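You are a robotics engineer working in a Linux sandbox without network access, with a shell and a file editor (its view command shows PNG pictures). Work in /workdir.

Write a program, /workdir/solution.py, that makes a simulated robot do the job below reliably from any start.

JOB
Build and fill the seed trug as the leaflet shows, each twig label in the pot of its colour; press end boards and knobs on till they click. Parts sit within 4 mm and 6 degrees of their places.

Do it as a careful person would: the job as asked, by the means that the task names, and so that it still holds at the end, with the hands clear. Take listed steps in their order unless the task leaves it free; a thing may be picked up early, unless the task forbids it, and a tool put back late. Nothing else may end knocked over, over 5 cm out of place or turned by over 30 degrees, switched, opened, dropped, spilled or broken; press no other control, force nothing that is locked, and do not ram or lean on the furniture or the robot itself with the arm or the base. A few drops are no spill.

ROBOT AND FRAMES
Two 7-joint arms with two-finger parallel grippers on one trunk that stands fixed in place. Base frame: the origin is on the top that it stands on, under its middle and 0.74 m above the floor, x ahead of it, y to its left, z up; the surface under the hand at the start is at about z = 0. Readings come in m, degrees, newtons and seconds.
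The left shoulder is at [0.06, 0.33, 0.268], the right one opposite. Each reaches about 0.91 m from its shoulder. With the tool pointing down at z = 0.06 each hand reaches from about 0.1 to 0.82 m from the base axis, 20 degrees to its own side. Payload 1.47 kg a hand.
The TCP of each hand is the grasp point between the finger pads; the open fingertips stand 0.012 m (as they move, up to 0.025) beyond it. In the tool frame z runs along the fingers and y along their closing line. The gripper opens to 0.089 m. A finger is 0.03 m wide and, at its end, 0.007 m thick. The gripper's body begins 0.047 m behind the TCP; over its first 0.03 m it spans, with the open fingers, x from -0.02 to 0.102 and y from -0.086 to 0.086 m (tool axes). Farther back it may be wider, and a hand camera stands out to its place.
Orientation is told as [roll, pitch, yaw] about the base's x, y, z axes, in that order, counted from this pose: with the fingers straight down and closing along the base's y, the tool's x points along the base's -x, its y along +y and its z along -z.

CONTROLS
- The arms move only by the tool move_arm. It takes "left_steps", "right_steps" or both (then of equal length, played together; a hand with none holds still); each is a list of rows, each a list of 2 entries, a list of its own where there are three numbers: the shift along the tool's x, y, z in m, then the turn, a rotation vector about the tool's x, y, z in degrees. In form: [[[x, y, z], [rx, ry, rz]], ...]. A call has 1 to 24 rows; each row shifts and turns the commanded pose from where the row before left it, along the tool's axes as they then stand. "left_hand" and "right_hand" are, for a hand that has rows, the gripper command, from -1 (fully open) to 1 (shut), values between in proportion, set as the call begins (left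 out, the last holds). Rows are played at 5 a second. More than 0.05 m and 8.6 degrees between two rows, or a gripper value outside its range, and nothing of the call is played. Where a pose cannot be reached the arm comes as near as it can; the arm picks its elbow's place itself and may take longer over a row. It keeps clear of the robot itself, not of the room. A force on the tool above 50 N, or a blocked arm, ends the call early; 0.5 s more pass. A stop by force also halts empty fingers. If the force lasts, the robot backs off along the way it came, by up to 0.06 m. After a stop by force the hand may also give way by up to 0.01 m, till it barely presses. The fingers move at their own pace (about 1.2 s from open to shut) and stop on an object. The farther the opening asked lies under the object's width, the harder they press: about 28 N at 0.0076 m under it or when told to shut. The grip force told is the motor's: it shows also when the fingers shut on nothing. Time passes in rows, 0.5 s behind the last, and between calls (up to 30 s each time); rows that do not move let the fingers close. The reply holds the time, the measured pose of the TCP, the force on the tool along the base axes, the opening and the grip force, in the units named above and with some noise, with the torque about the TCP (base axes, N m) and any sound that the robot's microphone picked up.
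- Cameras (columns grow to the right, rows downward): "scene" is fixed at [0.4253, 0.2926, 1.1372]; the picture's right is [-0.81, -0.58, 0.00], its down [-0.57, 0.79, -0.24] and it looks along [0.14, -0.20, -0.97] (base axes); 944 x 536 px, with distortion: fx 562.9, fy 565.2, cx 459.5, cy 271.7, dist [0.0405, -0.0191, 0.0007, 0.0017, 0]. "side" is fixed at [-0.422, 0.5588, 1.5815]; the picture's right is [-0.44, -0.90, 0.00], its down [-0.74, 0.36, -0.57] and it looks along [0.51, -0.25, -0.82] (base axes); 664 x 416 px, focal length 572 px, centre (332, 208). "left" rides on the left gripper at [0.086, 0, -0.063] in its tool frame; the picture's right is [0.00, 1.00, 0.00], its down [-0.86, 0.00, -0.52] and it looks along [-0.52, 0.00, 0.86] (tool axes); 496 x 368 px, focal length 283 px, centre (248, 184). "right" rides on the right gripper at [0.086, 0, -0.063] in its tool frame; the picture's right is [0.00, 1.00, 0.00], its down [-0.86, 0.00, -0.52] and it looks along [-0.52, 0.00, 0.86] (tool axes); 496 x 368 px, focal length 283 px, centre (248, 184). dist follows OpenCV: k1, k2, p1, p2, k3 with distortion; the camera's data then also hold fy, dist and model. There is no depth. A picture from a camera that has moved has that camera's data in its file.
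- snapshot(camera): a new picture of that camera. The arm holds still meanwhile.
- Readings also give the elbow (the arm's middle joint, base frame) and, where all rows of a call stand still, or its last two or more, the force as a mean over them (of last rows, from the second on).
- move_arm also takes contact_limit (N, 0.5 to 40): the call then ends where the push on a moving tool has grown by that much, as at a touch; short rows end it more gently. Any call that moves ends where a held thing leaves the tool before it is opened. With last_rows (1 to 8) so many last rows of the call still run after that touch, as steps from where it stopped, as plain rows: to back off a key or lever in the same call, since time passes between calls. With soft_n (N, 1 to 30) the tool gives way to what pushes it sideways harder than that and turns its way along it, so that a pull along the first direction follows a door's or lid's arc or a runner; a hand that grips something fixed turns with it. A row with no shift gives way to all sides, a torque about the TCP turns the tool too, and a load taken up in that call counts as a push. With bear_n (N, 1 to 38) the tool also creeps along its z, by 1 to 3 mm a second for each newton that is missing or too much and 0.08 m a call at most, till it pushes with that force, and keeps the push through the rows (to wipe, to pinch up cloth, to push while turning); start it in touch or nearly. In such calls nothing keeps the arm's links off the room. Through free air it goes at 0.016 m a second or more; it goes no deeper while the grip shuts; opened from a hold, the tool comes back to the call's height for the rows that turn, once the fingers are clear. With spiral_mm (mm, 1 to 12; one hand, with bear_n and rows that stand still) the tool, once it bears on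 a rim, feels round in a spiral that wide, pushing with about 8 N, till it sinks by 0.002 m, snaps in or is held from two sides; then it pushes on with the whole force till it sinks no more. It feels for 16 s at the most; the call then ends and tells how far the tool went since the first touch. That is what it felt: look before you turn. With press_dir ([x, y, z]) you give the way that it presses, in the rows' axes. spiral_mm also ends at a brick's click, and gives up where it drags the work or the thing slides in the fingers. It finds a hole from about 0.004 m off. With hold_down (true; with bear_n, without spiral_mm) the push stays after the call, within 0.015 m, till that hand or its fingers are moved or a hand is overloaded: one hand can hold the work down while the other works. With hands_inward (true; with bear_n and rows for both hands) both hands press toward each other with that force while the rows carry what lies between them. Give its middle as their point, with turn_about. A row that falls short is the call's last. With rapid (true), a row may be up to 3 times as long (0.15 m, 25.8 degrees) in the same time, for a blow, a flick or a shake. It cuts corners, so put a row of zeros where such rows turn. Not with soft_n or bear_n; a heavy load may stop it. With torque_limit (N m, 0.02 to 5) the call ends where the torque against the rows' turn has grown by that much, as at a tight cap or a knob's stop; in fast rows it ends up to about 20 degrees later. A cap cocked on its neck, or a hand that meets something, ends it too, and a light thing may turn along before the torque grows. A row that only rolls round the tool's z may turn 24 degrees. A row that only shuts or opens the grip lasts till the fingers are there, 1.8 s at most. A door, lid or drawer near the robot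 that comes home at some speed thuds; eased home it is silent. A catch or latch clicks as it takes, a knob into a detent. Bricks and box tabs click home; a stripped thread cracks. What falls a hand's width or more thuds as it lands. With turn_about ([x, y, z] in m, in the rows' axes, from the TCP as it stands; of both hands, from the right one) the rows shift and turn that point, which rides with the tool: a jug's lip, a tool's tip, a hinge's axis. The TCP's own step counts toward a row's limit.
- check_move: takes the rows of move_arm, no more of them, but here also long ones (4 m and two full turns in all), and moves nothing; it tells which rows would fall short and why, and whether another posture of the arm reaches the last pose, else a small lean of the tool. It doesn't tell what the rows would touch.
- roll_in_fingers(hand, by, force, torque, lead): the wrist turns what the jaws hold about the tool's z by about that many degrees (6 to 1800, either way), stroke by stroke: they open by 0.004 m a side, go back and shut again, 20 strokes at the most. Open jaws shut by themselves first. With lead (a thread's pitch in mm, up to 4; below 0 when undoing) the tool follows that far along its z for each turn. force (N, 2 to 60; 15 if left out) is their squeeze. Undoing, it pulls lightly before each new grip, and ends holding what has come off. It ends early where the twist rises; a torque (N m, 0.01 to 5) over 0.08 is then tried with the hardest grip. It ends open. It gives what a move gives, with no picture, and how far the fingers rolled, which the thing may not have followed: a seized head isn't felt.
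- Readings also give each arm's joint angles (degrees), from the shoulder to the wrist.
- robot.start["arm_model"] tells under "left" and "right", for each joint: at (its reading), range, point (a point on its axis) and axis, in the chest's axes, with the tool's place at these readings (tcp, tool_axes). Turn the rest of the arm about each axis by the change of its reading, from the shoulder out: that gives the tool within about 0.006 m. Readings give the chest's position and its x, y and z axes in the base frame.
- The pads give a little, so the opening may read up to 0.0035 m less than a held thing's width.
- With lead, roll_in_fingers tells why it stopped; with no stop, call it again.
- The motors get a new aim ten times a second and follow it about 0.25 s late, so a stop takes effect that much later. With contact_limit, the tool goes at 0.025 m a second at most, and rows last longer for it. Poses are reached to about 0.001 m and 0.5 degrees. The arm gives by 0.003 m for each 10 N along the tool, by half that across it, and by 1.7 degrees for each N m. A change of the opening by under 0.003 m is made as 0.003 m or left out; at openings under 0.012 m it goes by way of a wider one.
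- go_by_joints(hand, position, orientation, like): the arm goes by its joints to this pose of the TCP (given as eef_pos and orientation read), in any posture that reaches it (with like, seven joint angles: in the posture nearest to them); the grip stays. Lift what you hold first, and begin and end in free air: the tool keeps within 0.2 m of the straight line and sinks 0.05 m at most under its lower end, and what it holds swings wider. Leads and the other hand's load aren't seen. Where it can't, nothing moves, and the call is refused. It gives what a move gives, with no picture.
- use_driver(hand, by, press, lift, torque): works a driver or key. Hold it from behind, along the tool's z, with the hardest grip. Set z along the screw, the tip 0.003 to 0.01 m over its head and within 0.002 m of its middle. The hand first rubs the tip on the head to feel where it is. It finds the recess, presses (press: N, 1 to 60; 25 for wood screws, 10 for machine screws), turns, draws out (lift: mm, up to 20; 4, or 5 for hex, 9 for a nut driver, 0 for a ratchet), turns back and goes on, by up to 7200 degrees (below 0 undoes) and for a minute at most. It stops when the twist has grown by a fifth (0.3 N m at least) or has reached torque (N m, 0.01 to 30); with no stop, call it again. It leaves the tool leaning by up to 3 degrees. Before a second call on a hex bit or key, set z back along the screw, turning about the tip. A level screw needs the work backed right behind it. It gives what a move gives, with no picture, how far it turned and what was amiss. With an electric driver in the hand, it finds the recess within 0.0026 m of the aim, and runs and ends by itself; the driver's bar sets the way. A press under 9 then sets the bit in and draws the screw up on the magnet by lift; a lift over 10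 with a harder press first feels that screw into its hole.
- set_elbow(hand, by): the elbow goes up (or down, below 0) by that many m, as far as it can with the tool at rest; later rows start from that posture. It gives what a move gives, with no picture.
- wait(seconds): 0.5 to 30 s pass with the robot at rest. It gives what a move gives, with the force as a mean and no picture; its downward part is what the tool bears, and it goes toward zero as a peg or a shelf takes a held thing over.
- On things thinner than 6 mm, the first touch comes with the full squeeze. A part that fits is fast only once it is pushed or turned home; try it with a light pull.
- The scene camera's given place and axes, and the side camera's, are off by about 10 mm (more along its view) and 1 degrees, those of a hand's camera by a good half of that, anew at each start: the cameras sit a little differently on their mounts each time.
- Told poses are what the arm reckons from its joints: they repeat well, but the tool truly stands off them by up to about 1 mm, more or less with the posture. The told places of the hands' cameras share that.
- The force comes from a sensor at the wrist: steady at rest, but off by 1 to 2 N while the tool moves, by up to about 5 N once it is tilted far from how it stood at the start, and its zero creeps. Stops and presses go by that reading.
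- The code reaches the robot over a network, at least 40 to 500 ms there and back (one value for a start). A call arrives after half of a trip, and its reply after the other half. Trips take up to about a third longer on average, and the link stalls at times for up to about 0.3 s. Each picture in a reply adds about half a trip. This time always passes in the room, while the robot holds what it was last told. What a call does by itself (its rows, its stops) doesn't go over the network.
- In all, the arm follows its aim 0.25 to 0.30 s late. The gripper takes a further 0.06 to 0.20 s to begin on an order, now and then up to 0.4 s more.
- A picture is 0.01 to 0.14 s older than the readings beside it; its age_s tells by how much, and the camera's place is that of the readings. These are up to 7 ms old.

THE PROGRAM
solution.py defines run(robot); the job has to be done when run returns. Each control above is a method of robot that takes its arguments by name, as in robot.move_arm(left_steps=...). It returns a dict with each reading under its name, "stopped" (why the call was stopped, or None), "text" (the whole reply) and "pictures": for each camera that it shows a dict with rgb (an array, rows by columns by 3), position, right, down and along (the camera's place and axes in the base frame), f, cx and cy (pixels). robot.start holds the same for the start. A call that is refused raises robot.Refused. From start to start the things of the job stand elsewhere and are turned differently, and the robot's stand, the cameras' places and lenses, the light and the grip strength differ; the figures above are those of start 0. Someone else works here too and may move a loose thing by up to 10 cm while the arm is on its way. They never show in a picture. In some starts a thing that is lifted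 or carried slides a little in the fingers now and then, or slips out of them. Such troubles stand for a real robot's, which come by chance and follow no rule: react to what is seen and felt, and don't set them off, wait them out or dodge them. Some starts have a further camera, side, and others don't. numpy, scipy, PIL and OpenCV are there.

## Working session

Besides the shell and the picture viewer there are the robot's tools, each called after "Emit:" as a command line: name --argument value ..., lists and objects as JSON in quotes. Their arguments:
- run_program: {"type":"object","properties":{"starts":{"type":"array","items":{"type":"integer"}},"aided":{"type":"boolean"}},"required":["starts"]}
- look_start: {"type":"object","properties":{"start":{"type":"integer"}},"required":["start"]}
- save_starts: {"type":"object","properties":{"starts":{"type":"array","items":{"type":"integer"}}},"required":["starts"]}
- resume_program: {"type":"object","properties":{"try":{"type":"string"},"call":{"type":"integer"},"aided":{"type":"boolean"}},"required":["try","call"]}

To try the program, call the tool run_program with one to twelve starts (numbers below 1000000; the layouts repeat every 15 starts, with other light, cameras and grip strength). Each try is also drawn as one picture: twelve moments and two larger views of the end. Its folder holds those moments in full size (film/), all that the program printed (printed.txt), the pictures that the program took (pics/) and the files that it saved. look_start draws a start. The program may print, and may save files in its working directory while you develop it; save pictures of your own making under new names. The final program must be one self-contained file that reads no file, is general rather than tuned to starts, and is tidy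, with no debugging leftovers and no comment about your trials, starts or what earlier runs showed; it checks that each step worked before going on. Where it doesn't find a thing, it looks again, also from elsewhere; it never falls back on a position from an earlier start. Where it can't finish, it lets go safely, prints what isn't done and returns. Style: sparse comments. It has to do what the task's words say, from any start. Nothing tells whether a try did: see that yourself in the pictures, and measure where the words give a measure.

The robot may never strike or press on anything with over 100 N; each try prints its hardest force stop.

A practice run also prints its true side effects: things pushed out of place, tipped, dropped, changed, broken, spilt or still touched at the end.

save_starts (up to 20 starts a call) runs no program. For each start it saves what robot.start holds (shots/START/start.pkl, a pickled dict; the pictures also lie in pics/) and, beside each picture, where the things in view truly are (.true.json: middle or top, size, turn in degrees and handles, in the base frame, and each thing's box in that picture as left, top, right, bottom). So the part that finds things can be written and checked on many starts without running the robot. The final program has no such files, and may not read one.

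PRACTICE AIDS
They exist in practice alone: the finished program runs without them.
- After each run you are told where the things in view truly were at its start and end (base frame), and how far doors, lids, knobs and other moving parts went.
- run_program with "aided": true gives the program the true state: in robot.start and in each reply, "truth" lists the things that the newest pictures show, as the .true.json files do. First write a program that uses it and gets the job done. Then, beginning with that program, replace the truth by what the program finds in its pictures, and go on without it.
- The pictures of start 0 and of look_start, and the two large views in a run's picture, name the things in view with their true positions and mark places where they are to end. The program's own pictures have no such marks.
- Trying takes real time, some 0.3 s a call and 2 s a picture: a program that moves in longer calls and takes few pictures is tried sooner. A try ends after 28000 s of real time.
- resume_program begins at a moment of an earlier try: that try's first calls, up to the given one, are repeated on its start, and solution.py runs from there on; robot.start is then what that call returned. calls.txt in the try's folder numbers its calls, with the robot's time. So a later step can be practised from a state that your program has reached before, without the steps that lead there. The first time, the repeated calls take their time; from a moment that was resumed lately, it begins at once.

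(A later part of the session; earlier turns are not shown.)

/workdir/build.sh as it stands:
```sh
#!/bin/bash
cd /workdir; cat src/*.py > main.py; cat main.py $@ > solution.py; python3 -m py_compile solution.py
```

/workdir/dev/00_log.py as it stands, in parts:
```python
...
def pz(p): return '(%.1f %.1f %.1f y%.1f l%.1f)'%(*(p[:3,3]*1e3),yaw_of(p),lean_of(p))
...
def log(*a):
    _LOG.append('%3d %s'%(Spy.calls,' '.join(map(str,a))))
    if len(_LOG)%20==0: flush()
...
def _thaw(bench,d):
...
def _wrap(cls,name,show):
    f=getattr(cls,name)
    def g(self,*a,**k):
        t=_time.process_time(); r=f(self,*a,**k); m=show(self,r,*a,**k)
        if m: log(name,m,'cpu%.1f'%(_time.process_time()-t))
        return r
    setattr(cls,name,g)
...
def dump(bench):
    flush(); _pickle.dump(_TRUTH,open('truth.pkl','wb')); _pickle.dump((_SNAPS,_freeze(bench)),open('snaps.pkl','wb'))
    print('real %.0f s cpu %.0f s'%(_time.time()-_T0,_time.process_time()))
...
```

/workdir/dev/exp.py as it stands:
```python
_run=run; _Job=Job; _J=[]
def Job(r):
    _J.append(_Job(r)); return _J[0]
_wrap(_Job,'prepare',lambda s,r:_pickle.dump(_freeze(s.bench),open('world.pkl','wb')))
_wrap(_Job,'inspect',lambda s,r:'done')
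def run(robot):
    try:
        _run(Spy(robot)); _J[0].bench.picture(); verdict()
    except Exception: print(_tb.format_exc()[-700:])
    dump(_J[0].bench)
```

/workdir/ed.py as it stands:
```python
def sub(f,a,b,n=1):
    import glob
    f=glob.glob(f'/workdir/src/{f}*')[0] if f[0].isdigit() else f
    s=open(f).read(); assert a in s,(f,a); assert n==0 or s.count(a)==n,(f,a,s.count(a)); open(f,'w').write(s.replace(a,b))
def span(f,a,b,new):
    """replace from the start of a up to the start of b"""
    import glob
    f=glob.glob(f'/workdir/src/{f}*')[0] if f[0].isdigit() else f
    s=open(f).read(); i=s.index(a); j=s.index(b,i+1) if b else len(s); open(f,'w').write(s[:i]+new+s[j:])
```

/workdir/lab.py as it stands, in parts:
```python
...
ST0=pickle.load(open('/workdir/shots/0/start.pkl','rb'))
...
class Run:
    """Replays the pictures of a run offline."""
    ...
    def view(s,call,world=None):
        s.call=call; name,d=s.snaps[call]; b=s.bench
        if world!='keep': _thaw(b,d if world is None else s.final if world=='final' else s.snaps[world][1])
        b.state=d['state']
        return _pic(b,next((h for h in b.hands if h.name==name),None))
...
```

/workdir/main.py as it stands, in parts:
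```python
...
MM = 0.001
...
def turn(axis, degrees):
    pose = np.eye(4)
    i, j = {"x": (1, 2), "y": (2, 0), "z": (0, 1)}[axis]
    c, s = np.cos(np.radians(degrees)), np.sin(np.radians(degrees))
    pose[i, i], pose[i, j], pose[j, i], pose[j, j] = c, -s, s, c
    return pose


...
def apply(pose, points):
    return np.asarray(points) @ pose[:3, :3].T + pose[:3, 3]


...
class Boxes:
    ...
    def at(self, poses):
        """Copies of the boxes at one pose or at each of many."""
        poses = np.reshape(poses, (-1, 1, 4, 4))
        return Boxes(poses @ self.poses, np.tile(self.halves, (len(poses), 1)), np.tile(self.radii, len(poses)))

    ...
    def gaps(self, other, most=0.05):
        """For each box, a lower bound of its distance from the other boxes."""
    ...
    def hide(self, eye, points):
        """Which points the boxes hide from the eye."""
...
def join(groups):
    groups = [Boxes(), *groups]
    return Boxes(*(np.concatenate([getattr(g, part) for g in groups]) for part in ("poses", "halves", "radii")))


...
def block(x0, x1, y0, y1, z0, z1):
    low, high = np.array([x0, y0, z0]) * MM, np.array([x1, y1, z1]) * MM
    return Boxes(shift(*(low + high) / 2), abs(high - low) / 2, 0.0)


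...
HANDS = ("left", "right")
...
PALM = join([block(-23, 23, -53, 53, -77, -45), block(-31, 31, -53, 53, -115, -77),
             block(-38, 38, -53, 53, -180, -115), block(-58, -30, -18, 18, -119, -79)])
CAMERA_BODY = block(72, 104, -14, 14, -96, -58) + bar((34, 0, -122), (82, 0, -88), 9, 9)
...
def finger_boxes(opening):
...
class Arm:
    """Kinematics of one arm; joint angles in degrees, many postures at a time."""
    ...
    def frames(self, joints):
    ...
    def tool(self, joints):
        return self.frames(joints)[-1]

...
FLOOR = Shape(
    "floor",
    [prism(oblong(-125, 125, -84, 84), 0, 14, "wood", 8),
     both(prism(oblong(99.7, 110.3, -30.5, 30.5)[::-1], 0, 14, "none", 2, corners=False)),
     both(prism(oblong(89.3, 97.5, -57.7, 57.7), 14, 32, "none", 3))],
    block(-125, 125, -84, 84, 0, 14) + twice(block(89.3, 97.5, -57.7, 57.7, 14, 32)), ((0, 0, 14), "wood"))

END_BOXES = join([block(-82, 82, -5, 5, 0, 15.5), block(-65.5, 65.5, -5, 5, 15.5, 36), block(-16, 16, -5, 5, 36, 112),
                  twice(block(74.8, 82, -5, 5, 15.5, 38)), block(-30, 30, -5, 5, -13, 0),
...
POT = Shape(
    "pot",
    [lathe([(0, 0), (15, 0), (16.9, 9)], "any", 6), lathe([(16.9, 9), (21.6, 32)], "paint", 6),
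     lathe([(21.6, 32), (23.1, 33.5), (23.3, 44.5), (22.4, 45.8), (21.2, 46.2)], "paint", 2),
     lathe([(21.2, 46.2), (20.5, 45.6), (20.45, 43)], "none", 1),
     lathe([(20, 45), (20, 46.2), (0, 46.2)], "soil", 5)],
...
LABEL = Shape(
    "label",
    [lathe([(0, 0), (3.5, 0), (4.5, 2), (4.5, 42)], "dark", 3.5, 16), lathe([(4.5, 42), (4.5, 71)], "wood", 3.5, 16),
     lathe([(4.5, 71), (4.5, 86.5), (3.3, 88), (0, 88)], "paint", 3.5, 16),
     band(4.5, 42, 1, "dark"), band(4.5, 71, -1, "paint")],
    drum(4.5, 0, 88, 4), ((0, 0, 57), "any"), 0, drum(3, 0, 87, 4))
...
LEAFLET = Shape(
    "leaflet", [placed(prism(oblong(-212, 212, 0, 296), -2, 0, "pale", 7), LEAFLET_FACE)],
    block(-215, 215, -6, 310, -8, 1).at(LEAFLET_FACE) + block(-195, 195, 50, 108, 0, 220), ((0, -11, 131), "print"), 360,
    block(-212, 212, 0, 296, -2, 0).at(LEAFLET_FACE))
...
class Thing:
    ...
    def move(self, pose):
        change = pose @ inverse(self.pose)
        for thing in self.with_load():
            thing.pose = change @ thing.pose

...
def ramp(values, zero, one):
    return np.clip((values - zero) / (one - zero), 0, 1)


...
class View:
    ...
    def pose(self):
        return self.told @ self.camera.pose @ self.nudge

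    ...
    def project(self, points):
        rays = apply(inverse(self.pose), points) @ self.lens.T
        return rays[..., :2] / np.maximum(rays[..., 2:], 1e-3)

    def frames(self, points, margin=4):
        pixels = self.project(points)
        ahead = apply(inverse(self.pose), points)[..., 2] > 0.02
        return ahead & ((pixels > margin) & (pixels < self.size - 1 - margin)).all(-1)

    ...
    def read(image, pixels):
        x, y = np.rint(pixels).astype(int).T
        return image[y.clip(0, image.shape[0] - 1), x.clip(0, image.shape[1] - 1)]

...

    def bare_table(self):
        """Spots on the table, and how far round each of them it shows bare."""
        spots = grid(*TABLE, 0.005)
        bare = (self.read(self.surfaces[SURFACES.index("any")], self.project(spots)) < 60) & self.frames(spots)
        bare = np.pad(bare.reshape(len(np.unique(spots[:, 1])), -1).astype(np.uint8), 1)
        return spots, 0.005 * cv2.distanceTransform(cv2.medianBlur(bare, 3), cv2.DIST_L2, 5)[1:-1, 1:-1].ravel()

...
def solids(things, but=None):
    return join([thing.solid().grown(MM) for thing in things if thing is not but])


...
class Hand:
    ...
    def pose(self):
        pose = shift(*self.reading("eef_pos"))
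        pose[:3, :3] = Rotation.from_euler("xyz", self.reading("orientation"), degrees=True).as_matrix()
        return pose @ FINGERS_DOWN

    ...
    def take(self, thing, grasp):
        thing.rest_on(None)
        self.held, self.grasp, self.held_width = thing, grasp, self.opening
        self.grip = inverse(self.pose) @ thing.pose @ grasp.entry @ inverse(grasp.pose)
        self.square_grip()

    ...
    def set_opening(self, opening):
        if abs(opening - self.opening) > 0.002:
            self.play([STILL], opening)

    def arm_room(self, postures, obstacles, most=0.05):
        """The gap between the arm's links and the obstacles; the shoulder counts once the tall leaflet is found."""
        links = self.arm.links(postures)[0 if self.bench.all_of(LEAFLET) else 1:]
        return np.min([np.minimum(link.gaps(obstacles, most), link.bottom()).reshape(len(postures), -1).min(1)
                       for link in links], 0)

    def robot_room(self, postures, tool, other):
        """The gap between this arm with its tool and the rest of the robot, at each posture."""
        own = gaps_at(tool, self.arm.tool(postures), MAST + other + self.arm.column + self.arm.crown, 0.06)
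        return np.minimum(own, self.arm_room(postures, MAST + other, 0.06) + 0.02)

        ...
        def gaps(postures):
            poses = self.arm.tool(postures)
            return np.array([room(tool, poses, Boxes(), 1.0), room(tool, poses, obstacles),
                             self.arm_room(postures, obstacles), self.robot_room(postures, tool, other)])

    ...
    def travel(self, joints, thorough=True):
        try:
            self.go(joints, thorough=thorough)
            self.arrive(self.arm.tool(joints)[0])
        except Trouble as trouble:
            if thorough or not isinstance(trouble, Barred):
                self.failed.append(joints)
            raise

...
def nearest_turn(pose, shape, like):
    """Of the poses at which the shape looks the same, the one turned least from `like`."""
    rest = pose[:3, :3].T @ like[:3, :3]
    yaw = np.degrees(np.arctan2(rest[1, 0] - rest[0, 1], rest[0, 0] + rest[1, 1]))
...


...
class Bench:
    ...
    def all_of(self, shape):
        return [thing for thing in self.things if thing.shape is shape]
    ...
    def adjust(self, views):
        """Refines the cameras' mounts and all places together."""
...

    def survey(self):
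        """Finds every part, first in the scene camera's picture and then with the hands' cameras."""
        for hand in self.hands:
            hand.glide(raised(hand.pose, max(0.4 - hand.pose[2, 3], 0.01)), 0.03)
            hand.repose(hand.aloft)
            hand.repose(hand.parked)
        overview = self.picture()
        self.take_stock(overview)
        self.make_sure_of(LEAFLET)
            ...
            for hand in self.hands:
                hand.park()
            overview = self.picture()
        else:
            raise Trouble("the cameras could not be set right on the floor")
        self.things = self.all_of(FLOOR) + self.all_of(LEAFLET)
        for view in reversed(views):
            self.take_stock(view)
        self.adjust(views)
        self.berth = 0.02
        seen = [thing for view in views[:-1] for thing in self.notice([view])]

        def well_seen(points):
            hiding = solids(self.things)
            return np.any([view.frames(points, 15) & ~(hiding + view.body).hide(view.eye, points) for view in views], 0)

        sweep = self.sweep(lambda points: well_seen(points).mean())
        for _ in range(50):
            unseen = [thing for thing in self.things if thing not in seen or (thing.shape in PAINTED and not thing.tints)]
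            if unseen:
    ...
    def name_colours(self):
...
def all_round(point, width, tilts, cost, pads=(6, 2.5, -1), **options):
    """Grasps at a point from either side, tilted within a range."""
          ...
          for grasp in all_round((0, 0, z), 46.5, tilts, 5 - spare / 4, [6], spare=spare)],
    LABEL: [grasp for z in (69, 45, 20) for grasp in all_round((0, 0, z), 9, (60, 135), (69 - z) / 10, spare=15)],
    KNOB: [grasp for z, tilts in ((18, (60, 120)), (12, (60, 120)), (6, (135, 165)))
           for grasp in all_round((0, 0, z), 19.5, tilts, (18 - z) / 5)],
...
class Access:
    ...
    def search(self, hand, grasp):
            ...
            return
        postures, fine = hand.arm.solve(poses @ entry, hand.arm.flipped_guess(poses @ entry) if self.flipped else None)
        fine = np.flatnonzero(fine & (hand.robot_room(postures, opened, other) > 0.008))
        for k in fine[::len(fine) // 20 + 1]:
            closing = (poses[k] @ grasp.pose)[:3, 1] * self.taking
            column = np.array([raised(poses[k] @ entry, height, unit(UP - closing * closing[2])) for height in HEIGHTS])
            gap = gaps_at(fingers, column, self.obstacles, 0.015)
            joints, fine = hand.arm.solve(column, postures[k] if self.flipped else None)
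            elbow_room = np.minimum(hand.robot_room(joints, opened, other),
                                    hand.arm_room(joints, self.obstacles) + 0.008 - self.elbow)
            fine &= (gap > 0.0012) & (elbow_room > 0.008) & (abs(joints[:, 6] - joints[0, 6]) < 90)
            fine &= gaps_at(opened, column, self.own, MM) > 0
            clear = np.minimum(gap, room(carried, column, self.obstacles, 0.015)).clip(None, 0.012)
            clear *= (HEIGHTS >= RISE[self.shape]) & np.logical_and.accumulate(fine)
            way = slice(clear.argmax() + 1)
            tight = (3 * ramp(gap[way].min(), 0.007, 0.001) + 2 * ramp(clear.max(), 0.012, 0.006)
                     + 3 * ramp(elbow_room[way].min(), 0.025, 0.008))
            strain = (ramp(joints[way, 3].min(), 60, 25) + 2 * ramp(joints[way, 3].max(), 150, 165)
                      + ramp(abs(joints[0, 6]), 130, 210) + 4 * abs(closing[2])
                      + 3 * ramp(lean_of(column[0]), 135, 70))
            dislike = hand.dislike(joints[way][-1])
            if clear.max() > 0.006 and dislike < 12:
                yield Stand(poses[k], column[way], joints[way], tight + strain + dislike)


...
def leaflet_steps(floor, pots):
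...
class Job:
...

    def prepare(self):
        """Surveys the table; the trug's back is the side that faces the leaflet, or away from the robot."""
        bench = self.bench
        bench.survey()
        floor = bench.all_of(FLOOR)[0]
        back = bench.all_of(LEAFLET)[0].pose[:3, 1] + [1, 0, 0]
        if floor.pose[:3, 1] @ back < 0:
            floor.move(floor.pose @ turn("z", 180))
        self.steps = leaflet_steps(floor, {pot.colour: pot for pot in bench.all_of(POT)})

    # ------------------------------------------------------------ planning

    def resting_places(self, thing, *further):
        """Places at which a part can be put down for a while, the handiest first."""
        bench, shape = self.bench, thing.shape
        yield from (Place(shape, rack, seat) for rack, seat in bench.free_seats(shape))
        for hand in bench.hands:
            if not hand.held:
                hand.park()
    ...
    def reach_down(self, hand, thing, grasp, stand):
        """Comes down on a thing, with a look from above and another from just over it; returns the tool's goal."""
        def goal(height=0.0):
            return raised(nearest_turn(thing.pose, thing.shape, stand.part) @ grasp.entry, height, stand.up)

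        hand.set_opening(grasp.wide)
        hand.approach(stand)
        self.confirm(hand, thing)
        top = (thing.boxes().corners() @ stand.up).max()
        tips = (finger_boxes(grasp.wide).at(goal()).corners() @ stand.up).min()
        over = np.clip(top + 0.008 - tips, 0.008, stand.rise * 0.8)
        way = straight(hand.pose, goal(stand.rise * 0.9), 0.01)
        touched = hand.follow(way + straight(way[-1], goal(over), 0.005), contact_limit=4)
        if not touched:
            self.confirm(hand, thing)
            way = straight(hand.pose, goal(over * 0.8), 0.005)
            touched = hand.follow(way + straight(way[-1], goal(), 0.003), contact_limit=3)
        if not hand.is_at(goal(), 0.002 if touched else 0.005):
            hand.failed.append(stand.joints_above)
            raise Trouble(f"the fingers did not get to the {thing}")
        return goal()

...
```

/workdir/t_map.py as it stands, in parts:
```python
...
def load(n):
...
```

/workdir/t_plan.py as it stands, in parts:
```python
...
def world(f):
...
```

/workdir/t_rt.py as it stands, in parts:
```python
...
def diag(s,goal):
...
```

```bash
cd /workdir && cat > t_col.py <<'EOF'
from lab import *
import re
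arms={h[0]:Arm(ST0['arm_model'][h],ST0['chest position']) for h in HANDS}
col=arms['r'].column
rows=[]
for f in glob.glob('runs/0[23]*/log.txt'):
    for l in open(f):
        m=re.search(r'\. (move|go_b) ([lr]) .*?\[([-\d., ]+)\] F .*? w([\d.]+) q \[([-\d, ]+)\](.*)',l)
        if not m: continue
        p=np.array(eval(m[3]))*MM; q=np.array(eval(m[5]),float); T=arms[m[2]].tool(q)[0]; T[:3,3]=p
        for c in 'lr':
            if np.linalg.norm((p-arms[c].shoulder)[:2])<.23:
                w=float(m[4])*MM
                g=[b.at(T).gaps(arms[c].column,.1).min()*1e3 for b in (finger_boxes(w),PALM,CAMERA_BODY)]
                rows.append((round(min(g)),[round(x) for x in g],"robot's body" in m[6],m[2],c,round(p[2]*1e3),round(w*1e3),f.split('/')[1]))
bad=sorted(r for r in rows if r[2]); ok=sorted(r for r in rows if not r[2])
print(len(bad),len(ok))
seen=set()
for r in bad:
    k=(r[0],r[3],r[6])
    if k not in seen: seen.add(k); print('BAD',r)
seen=set()
for r in ok:
    k=(r[0],r[3],r[5]//30)
    if k not in seen and r[0]<45 and r[5]<50: seen.add(k); print('ok',r)
EOF
python3 t_col.py
```

```text
85 1723
BAD (-1, [-1, 14, 69], True, 'l', 'r', 92, 39, '024_start32')
BAD (0, [0, 18, 74], True, 'r', 'r', 69, 40, '024_start32')
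BAD (1, [1, 13, 68], True, 'l', 'r', 93, 39, '024_start32')
BAD (1, [1, 18, 74], True, 'r', 'r', 69, 40, '024_start32')
BAD (3, [3, 21, 75], True, 'l', 'r', 76, 39, '023_start32')
BAD (3, [3, 21, 76], True, 'r', 'r', 68, 40, '024_start32')
BAD (4, [4, 21, 76], True, 'l', 'r', 75, 39, '023_start32')
BAD (4, [4, 23, 78], True, 'r', 'r', 68, 40, '024_start32')
BAD (5, [5, 22, 78], True, 'l', 'r', 75, 39, '023_start32')
BAD (6, [6, 12, 70], True, 'l', 'r', 98, 39, '024_start32')
BAD (6, [6, 20, 75], True, 'l', 'r', 75, 28, '027_start32')
BAD (7, [7, 19, 70], True, 'r', 'r', 93, 40, '024_start32')
BAD (8, [8, 22, 78], True, 'l', 'r', 67, 28, '027_start32')
BAD (8, [8, 24, 80], True, 'l', 'r', 73, 39, '024_start32')
BAD (9, [9, 23, 78], True, 'l', 'r', 64, 28, '035_start62')
BAD (9, [9, 23, 78], True, 'r', 'r', 65, 28, '035_start62')
BAD (9, [9, 26, 81], True, 'l', 'r', 73, 39, '027_start32')
BAD (10, [10, 24, 79], True, 'l', 'r', 55, 28, '035_start62')
BAD (10, [10, 24, 80], True, 'r', 'r', 66, 28, '035_start62')
ok (11, [11, 25, 66], False, 'l', 'r', 30, 28, '035_start62')
ok (12, [12, 26, 65], False, 'r', 'r', 27, 28, '027_start32')
ok (14, [14, 25, 66], False, 'l', 'r', 30, 20, '035_start62')
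ok (14, [14, 26, 66], False, 'l', 'r', 28, 28, '030_start47')
ok (15, [15, 26, 65], False, 'r', 'r', 27, 20, '027_start32')
ok (17, [17, 26, 66], False, 'l', 'r', 28, 20, '030_start47')
ok (19, [100, 89, 19], False, 'l', 'r', 29, 20, '022_start39')
ok (19, [100, 89, 19], False, 'l', 'r', 30, 39, '022_start39')
ok (21, [21, 32, 71], False, 'r', 'l', 48, 28, '030_start48')
ok (23, [23, 31, 69], False, 'r', 'l', 34, 28, '030_start48')
ok (23, [23, 41, 98], False, 'r', 'l', 27, 42, '030_start56')
ok (24, [24, 43, 100], False, 'r', 'l', 44, 42, '032_start11')
ok (24, [24, 44, 100], False, 'r', 'l', 27, 42, '032_start11')
ok (24, [34, 24, 26], False, 'l', 'r', 30, 20, '020_start30')
ok (26, [100, 78, 26], False, 'l', 'r', 29, 20, '030_start48')
ok (28, [30, 28, 100], False, 'l', 'r', 30, 20, '030_start45')
ok (30, [30, 42, 97], False, 'r', 'l', 27, 22, '030_start56')
ok (30, [93, 75, 30], False, 'l', 'r', 30, 19, '035_start63')
ok (30, [94, 75, 30], False, 'l', 'r', 29, 40, '035_start63')
ok (31, [31, 43, 100], False, 'r', 'l', 30, 22, '022_start41')
ok (31, [31, 44, 100], False, 'r', 'l', 28, 22, '032_start11')
ok (32, [32, 43, 100], False, 'r', 'l', 30, 42, '022_start41')
ok (33, [33, 43, 100], False, 'r', 'l', 48, 42, '022_start41')
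ok (33, [100, 100, 33], False, 'r', 'l', 27, 59, '030_start48')
ok (35, [71, 61, 35], False, 'l', 'r', 29, 39, '030_start57')
ok (36, [36, 37, 100], False, 'r', 'l', 30, 42, '032_start11')
ok (38, [40, 38, 100], False, 'r', 'l', 48, 42, '032_start11')
ok (39, [73, 62, 39], False, 'l', 'r', 30, 40, '022_start42')
ok (40, [40, 43, 100], False, 'l', 'r', 29, 39, '032_start0')
ok (41, [71, 61, 41], False, 'l', 'r', 29, 40, '035_start72')
ok (43, [43, 55, 92], False, 'l', 'r', 29, 40, '030_start51')
ok (43, [45, 43, 100], False, 'l', 'r', 30, 20, '032_start0')
```

```bash
cd /workdir && cat ed.py && cat t_sim.py sims.sh
```

```text
def sub(f,a,b,n=1):
    import glob
    f=glob.glob(f'/workdir/src/{f}*')[0] if f[0].isdigit() else f
    s=open(f).read(); assert a in s,(f,a); assert n==0 or s.count(a)==n,(f,a,s.count(a)); open(f,'w').write(s.replace(a,b))
def span(f,a,b,new):
    """replace from the start of a up to the start of b"""
    import glob
    f=glob.glob(f'/workdir/src/{f}*')[0] if f[0].isdigit() else f
    s=open(f).read(); i=s.index(a); j=s.index(b,i+1) if b else len(s); open(f,'w').write(s[:i]+new+s[j:])
"""kinematic simulation of the job on a surveyed world (no pictures, no contact)"""
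import lab
from t_map import *
G=vars(lab); _thaw=lab._thaw
class Fake:
    class Refused(Exception): pass
    def __init__(s):
        s.st={k:v for k,v in ST0.items() if k!='pictures'}; s.start=s.st; s.q={}; s.w={}; s.P={}; s.t=0; s.worst=[]; s.n=0
    def setup(s,b):
        s.b=b; s.h={h.name:h for h in b.hands}
        for h in b.hands: s.put(h.name,h.parked.copy()); s.st[h.name+'_grip_width']=FULL_OPENING
    def put(s,n,q,P=None):
        P=s.h[n].arm.tool(q)[0] if P is None else P; s.P[n]=P; R=P@inverse(FINGERS_DOWN)
        s.st.update({n+'_joint angles':list(q),n+'_eef_pos':P[:3,3].tolist(),n+'_orientation':Rotation.from_matrix(R[:3,:3]).as_euler('xyz',degrees=True).tolist(),'stopped':None,'text':''})
    def go_by_joints(s,hand,like,**k):
        s.t+=.85+abs(np.subtract(like,s.st[hand+'_joint angles'])).max()/52; s.n+=1; s.put(hand,np.array(like)); return s.st
    def move_arm(s,**k):
        n='left' if 'left_steps' in k else 'right'; P=s.P[n]; h=s.h[n]; s.n+=1
        for a,r in k[n+'_steps']:
            assert np.linalg.norm(a)<.05 and np.linalg.norm(r)<8.6
            P=P@twist([*a,*np.radians(r)]); s.t+=.2
        q,f=h.arm.solve(P,np.array(s.st[n+'_joint angles']))
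        if not f[0]: log('IKFAIL',pz(P),q.round())
        s.put(n,q[0],P)
        if n+'_hand' in k:
            w=(1-k[n+'_hand'])/2*FULL_OPENING; s.st[n+'_grip_width']=max(w,s.closing if w==0 else 0)
        if k.get('bear_n',0)>20: s.st['text']='snap'
        return s.st
class FV:
    def __init__(s,b): s.b=b
    def bare_table(s):
        spots=grid(*TABLE,0.005); ok=(abs(spots[:,1])<.39)&(spots[:,0]<.98); ok&=~(s.b.taken()+s.b.body()).hide(np.array([.42,.29,1.14]),spots+[0,0,.001])
        ok=np.pad(ok.reshape(len(np.unique(spots[:,1])),-1).astype(np.uint8),1); return spots,.005*cv2.distanceTransform(ok,cv2.DIST_L2,5)[1:-1,1:-1].ravel()
def simulate(n,prep=None,only=None):
    r=Fake(); j=Job(r); b=j.bench; _thaw(b,pickle.load(open(f'worlds/{n}.pkl','rb'))); r.setup(b); b.survey=lambda:None; j.prepare()
    b.picture=lambda h=None:FV(b); j.confirm=j.sight_held=j.check=lambda *a:None
    pk=j.pick
    def pick(p): r.closing=p.grasp.width; pk(p)
    j.pick=pick; G['_LOG'].clear(); t0=time.time()
    try:
        if prep: prep(j)
        else: j.fetch_early()
        for st in j.steps if only is None else only(j): j.mount(st,j.parts_for(st))
        for h in b.hands: h.park()
    except Trouble as e: log('SAY END',e)
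    return j,r,list(G['_LOG']),time.time()-t0
G['flush']=lambda:None; G['print']=lambda *a:log('SAY',*a)
def report(n,L,r,dt):
    o=[]
    for l in L:
        w=l.split()
        if w[1]=='plan_for' and 'NONE' not in l:
            m=l.split(' tilt ')[1].split()
            if float(m[2])>5 or 'VIA' in l: o.append(l[13:].split(' (')[0].replace('tilt ','t').replace('cost ','c')+(' VIA'+l.split('VIA')[1][:14] if 'VIA' in l else ''))
        elif 'SAY' in l or 'explore' in l or 'NOWATCH' in l or 'IKFAIL' in l: o.append(l[4:].upper())
    o=[k if n==1 else f'{k} x{n}' for k,n in __import__('collections').Counter(o).items()]
    sys.stdout.write(f'{n}: {r.n} calls {r.t:.0f}s robot, {dt:.0f}s cpu | '+'; '.join(o)[:420]+'\n'); sys.stdout.flush()
if __name__=='__main__':
    for n in map(int,sys.argv[1:]):
        j,r,L,dt=simulate(n); report(n,L,r,dt)
#!/bin/bash
cd /workdir; export OMP_NUM_THREADS=1; printf '%s\n' ${@:2} | xargs -P2 -n1 python3 $1 2>&1 | sort -n
```

```bash
cd /workdir && rm -rf src_old4 && cp -r src src_old4 && python3 - <<'EOF'
from ed import *
sub('30','''END_BOXES = join([block(-82''','''STREAKS = np.array([(x, y, 14) for x in range(-70, 71, 4) for y in (-75, -63, -45, -30, -15, 19, 40, 49, 56, 69)]) * MM

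END_BOXES = join([block(-82''')
sub('40','''    def bare_table(self):''','''    def grain(self, pose, others):
        """Samples of how much browner the floor shows on the streaks of its grain than straight across from them."""
        pairs = [apply(pose, STREAKS * [1, side, 1]) for side in (1, -1)]
        shows = np.all([self.frames(points) & ~(others + self.body).hide(self.eye, points) for points in pairs], 0)
        on, opposite = (self.read(self.logs, self.project(points)) @ [1, 0, -1] for points in pairs)
        return (on - opposite)[shows]

    def bare_table(self):''')
sub('60','''    def survey(self):''','''    def right_way_round(self, floor, views):
        """The floor's pose with its back toward +y: by its grain, or else toward the leaflet or away from the robot."""
        grain = np.concatenate([[0.0], *[view.grain(floor.pose, solids(self.things, floor)) for view in views]]).mean()
        facing = floor.pose[:3, 1] @ (self.all_of(LEAFLET)[0].pose[:3, 1] + [1, 0, 0])
        return floor.pose @ turn("z", 0 if grain + 0.015 * np.sign(facing) > 0 else 180)

    def survey(self):''')
sub('60','''        self.berth = 0.02
        seen =''','''        self.berth = 0.02
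        facing = self.right_way_round(self.all_of(FLOOR)[0], views)
        seen =''')
sub('60','''                self.adjust(views)
                return self.name_colours()''','''                self.adjust(views)
                for floor in self.all_of(FLOOR):
                    floor.move(nearest_turn(floor.pose, FLOOR, facing))
                return self.name_colours()''')
span('80','''    def prepare(self):''','''    # ------------------------------------------------------------ planning''','''    def prepare(self):
        self.bench.survey()
        self.steps = leaflet_steps(self.bench.all_of(FLOOR)[0], {pot.colour: pot for pot in self.bench.all_of(POT)})

''')
sub('70','''            elbow_room = np.minimum(hand.robot_room(joints, opened, other),
                                    hand.arm_room(joints, self.obstacles) + 0.008 - self.elbow)
''','''            robot_room = hand.robot_room(joints, opened, other)
            elbow_room = np.minimum(robot_room, hand.arm_room(joints, self.obstacles) + 0.008 - self.elbow)
''')
sub('70','''                     + 3 * ramp(elbow_room[way].min(), 0.025, 0.008))''','''                     + 3 * ramp(elbow_room[way].min(), 0.025, 0.008) + 6 * ramp(robot_room[way].min(), 0.013, 0.009))''')
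sub('70','''all_round((0, 0, z), 9, (60, 135), (69 - z) / 10, spare=15)],''','''all_round((0, 0, z), 9, (60, 135), (69 - z) / 10, (6, 2.5, 1), spare=15)],''')
sub('70','''    LABEL: [grasp for z in (69, 45, 20) for grasp in all_round''','''    LABEL: [grasp for z in (69, 45, 20)
            for grasp in all_round''')
sub('80','''            hand.set_opening(grasp.wide)
            if thing is not giver.held:''','''            hand.set_opening(grasp.wide)
            hand.failed.append(plan.take.joints_above)
            if thing is not giver.held:''')
import pickle,numpy as np
for n in (0,7,14):
    W=pickle.load(open(f'worlds/{n}.pkl','rb'))
    for t in W['things']:
        if t[0]=='floor': print(n,np.degrees(np.arctan2(t[1][1,0],t[1][0,0])))
EOF
./build.sh dev/00_log.py dev/exp.py
cat > t_gr3.py <<'EOF'
from lab import *
res={}
for d in sorted(glob.glob('runs/0[23]*_start*')):
    n=int(d.split('start')[1])
    try:
        r=Run(os.path.basename(d)); W=pickle.load(open(d+'/world.pkl','rb'))
    except Exception as e: continue
    if n in res or min(r.calls)>20: continue
    b=r.bench; V=[]
    for c in [c for c in r.calls if r.snaps[c][0]!='scene'][1:7]+[r.calls[0]]:
        _thaw(b,W); V.append(r.view(c,'keep'))
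    fl=b.all_of(FLOOR)[0]
    if n%15 in (0,7,14): fl.move(fl.pose@turn('z',180))
    res[n]=round(np.concatenate([v.grain(fl.pose,solids(b.things,fl)) for v in V]).mean()*1000)
print(sorted(res.values()))
EOF
python3 t_gr3.py
```

```text
0 179.92187941199128
7 152.9536178964728
14 -63.675884083326274
[8, 30, 36, 41, 41, 42, 43, 43, 43, 43, 43, 43, 43, 44, 45, 45, 46, 46, 46, 46, 47, 47, 47, 48, 48, 49, 49, 49, 49, 49, 49, 50, 50, 50, 50, 50, 50, 52, 52, 52, 52, 53, 53, 53]
```

```bash
cd /workdir && python3 - <<'EOF'
import pickle,numpy as np
for n in range(15):
    W=pickle.load(open(f'worlds/{n}.pkl','rb'))
    true={0:0,1:174,2:-178,3:-88,4:-179,5:-3,6:-172,7:-27,8:180,9:178,10:-74,11:-106,12:-178,13:178,14:116}[n]
    for t in W['things']:
        if t[0]=='floor' and np.cos(np.arctan2(t[1][1,0],t[1][0,0])-np.radians(true))<0:
            t[1][:]=t[1]@np.diag([-1,-1,1,1]); print('flipped',n)
    pickle.dump(W,open(f'worlds/{n}.pkl','wb'))
EOF
time ./sims.sh t_sim.py 0 7 14 2
```

```text
flipped 0
flipped 7
flipped 14
0: 387 calls 671s robot, 99s cpu | 
2: 424 calls 734s robot, 111s cpu | knob right t60 c12.8; green pot left t50 c3.8 VIA (550.0 190.0 
7: 392 calls 699s robot, 92s cpu | blue pot right t40 c5.6
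14: 385 calls 684s robot, 89s cpu | white pot right t50 c9.2
real	3m32.109s
user	6m23.770s
sys	0m6.056s
```

```bash
cd /workdir && diff -r src_old4 src; ls runs | tail -3
```

```text
diff -r src_old4/30_shapes.py src/30_shapes.py
116a117,118
> STREAKS = np.array([(x, y, 14) for x in range(-70, 71, 4) for y in (-75, -63, -45, -30, -15, 19, 40, 49, 56, 69)]) * MM
> 
diff -r src_old4/40_sight.py src/40_sight.py
200a201,207
>     def grain(self, pose, others):
>         """Samples of how much browner the floor shows on the streaks of its grain than straight across from them."""
>         pairs = [apply(pose, STREAKS * [1, side, 1]) for side in (1, -1)]
>         shows = np.all([self.frames(points) & ~(others + self.body).hide(self.eye, points) for points in pairs], 0)
>         on, opposite = (self.read(self.logs, self.project(points)) @ [1, 0, -1] for points in pairs)
>         return (on - opposite)[shows]
> 
diff -r src_old4/60_bench.py src/60_bench.py
318a319,324
>     def right_way_round(self, floor, views):
>         """The floor's pose with its back toward +y: by its grain, or else toward the leaflet or away from the robot."""
>         grain = np.concatenate([[0.0], *[view.grain(floor.pose, solids(self.things, floor)) for view in views]]).mean()
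>         facing = floor.pose[:3, 1] @ (self.all_of(LEAFLET)[0].pose[:3, 1] + [1, 0, 0])
>         return floor.pose @ turn("z", 0 if grain + 0.015 * np.sign(facing) > 0 else 180)
> 
343a350
>         facing = self.right_way_round(self.all_of(FLOOR)[0], views)
365a373,374
>                 for floor in self.all_of(FLOOR):
>                     floor.move(nearest_turn(floor.pose, FLOOR, facing))
diff -r src_old4/70_grips.py src/70_grips.py
68c68,69
<     LABEL: [grasp for z in (69, 45, 20) for grasp in all_round((0, 0, z), 9, (60, 135), (69 - z) / 10, spare=15)],
---
>     LABEL: [grasp for z in (69, 45, 20)
>             for grasp in all_round((0, 0, z), 9, (60, 135), (69 - z) / 10, (6, 2.5, 1), spare=15)],
135,136c136,137
<             elbow_room = np.minimum(hand.robot_room(joints, opened, other),
<                                     hand.arm_room(joints, self.obstacles) + 0.008 - self.elbow)
---
>             robot_room = hand.robot_room(joints, opened, other)
>             elbow_room = np.minimum(robot_room, hand.arm_room(joints, self.obstacles) + 0.008 - self.elbow)
143c144
<                      + 3 * ramp(elbow_room[way].min(), 0.025, 0.008))
---
>                      + 3 * ramp(elbow_room[way].min(), 0.025, 0.008) + 6 * ramp(robot_room[way].min(), 0.013, 0.009))
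diff -r src_old4/80_job.py src/80_job.py
52,59c52,53
<         """Surveys the table; the trug's back is the side that faces the leaflet, or away from the robot."""
<         bench = self.bench
<         bench.survey()
<         floor = bench.all_of(FLOOR)[0]
<         back = bench.all_of(LEAFLET)[0].pose[:3, 1] + [1, 0, 0]
<         if floor.pose[:3, 1] @ back < 0:
<             floor.move(floor.pose @ turn("z", 180))
<         self.steps = leaflet_steps(floor, {pot.colour: pot for pot in bench.all_of(POT)})
---
>         self.bench.survey()
>         self.steps = leaflet_steps(self.bench.all_of(FLOOR)[0], {pot.colour: pot for pot in self.bench.all_of(POT)})
203a198
>             hand.failed.append(plan.take.joints_above)
035_start72
035_start73
035_start74
```

```bash
cd /workdir && python3 - <<'EOF'
from ed import *
sub('80','''    except Trouble as trouble:
        print(f"Stopped: {trouble}.")''','''    except Exception as trouble:
        print(f"Stopped: {trouble}.")''')
sub('dev/exp.py','''_wrap(_Job,'inspect',lambda s,r:'done')''','''_wrap(_Job,'inspect',lambda s,r:'done')
_wrap(Bench,'right_way_round',lambda s,r,f,v:'%s grain %.3f'%(pz(r),np.concatenate([x.grain(r,solids(s.things,f)) for x in v]).mean()))
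_build=_Job.build
def _build2(s):
    try: _build(s)
    except Trouble: raise
    except Exception: print(_tb.format_exc()[-700:]); raise
_Job.build=_build2''')
EOF
./build.sh dev/00_log.py dev/exp.py && cat brief.sh && free -m | head -2 && df -h /workdir | tail -1
```

```text
#!/bin/bash
grep -E "plan_for|LEFT|FITS|SAY|HELD|spot|meeting|NOWATCH|explore|heard|find_again|NONE|left the|missing|spira|REFUSED" runs/$1*/log.txt | sed -E 's/np.float64\(([0-9]\.[0-9]{0,2})[0-9]*\)/\1/; s/ cpu[0-9.]+//' | cut -c1-${2:-170}
               total        used        free      shared  buff/cache   available
Mem:            3984         304        3714          13         178        3679
/dev/vda        252G  5.8G   76G   8% /
```

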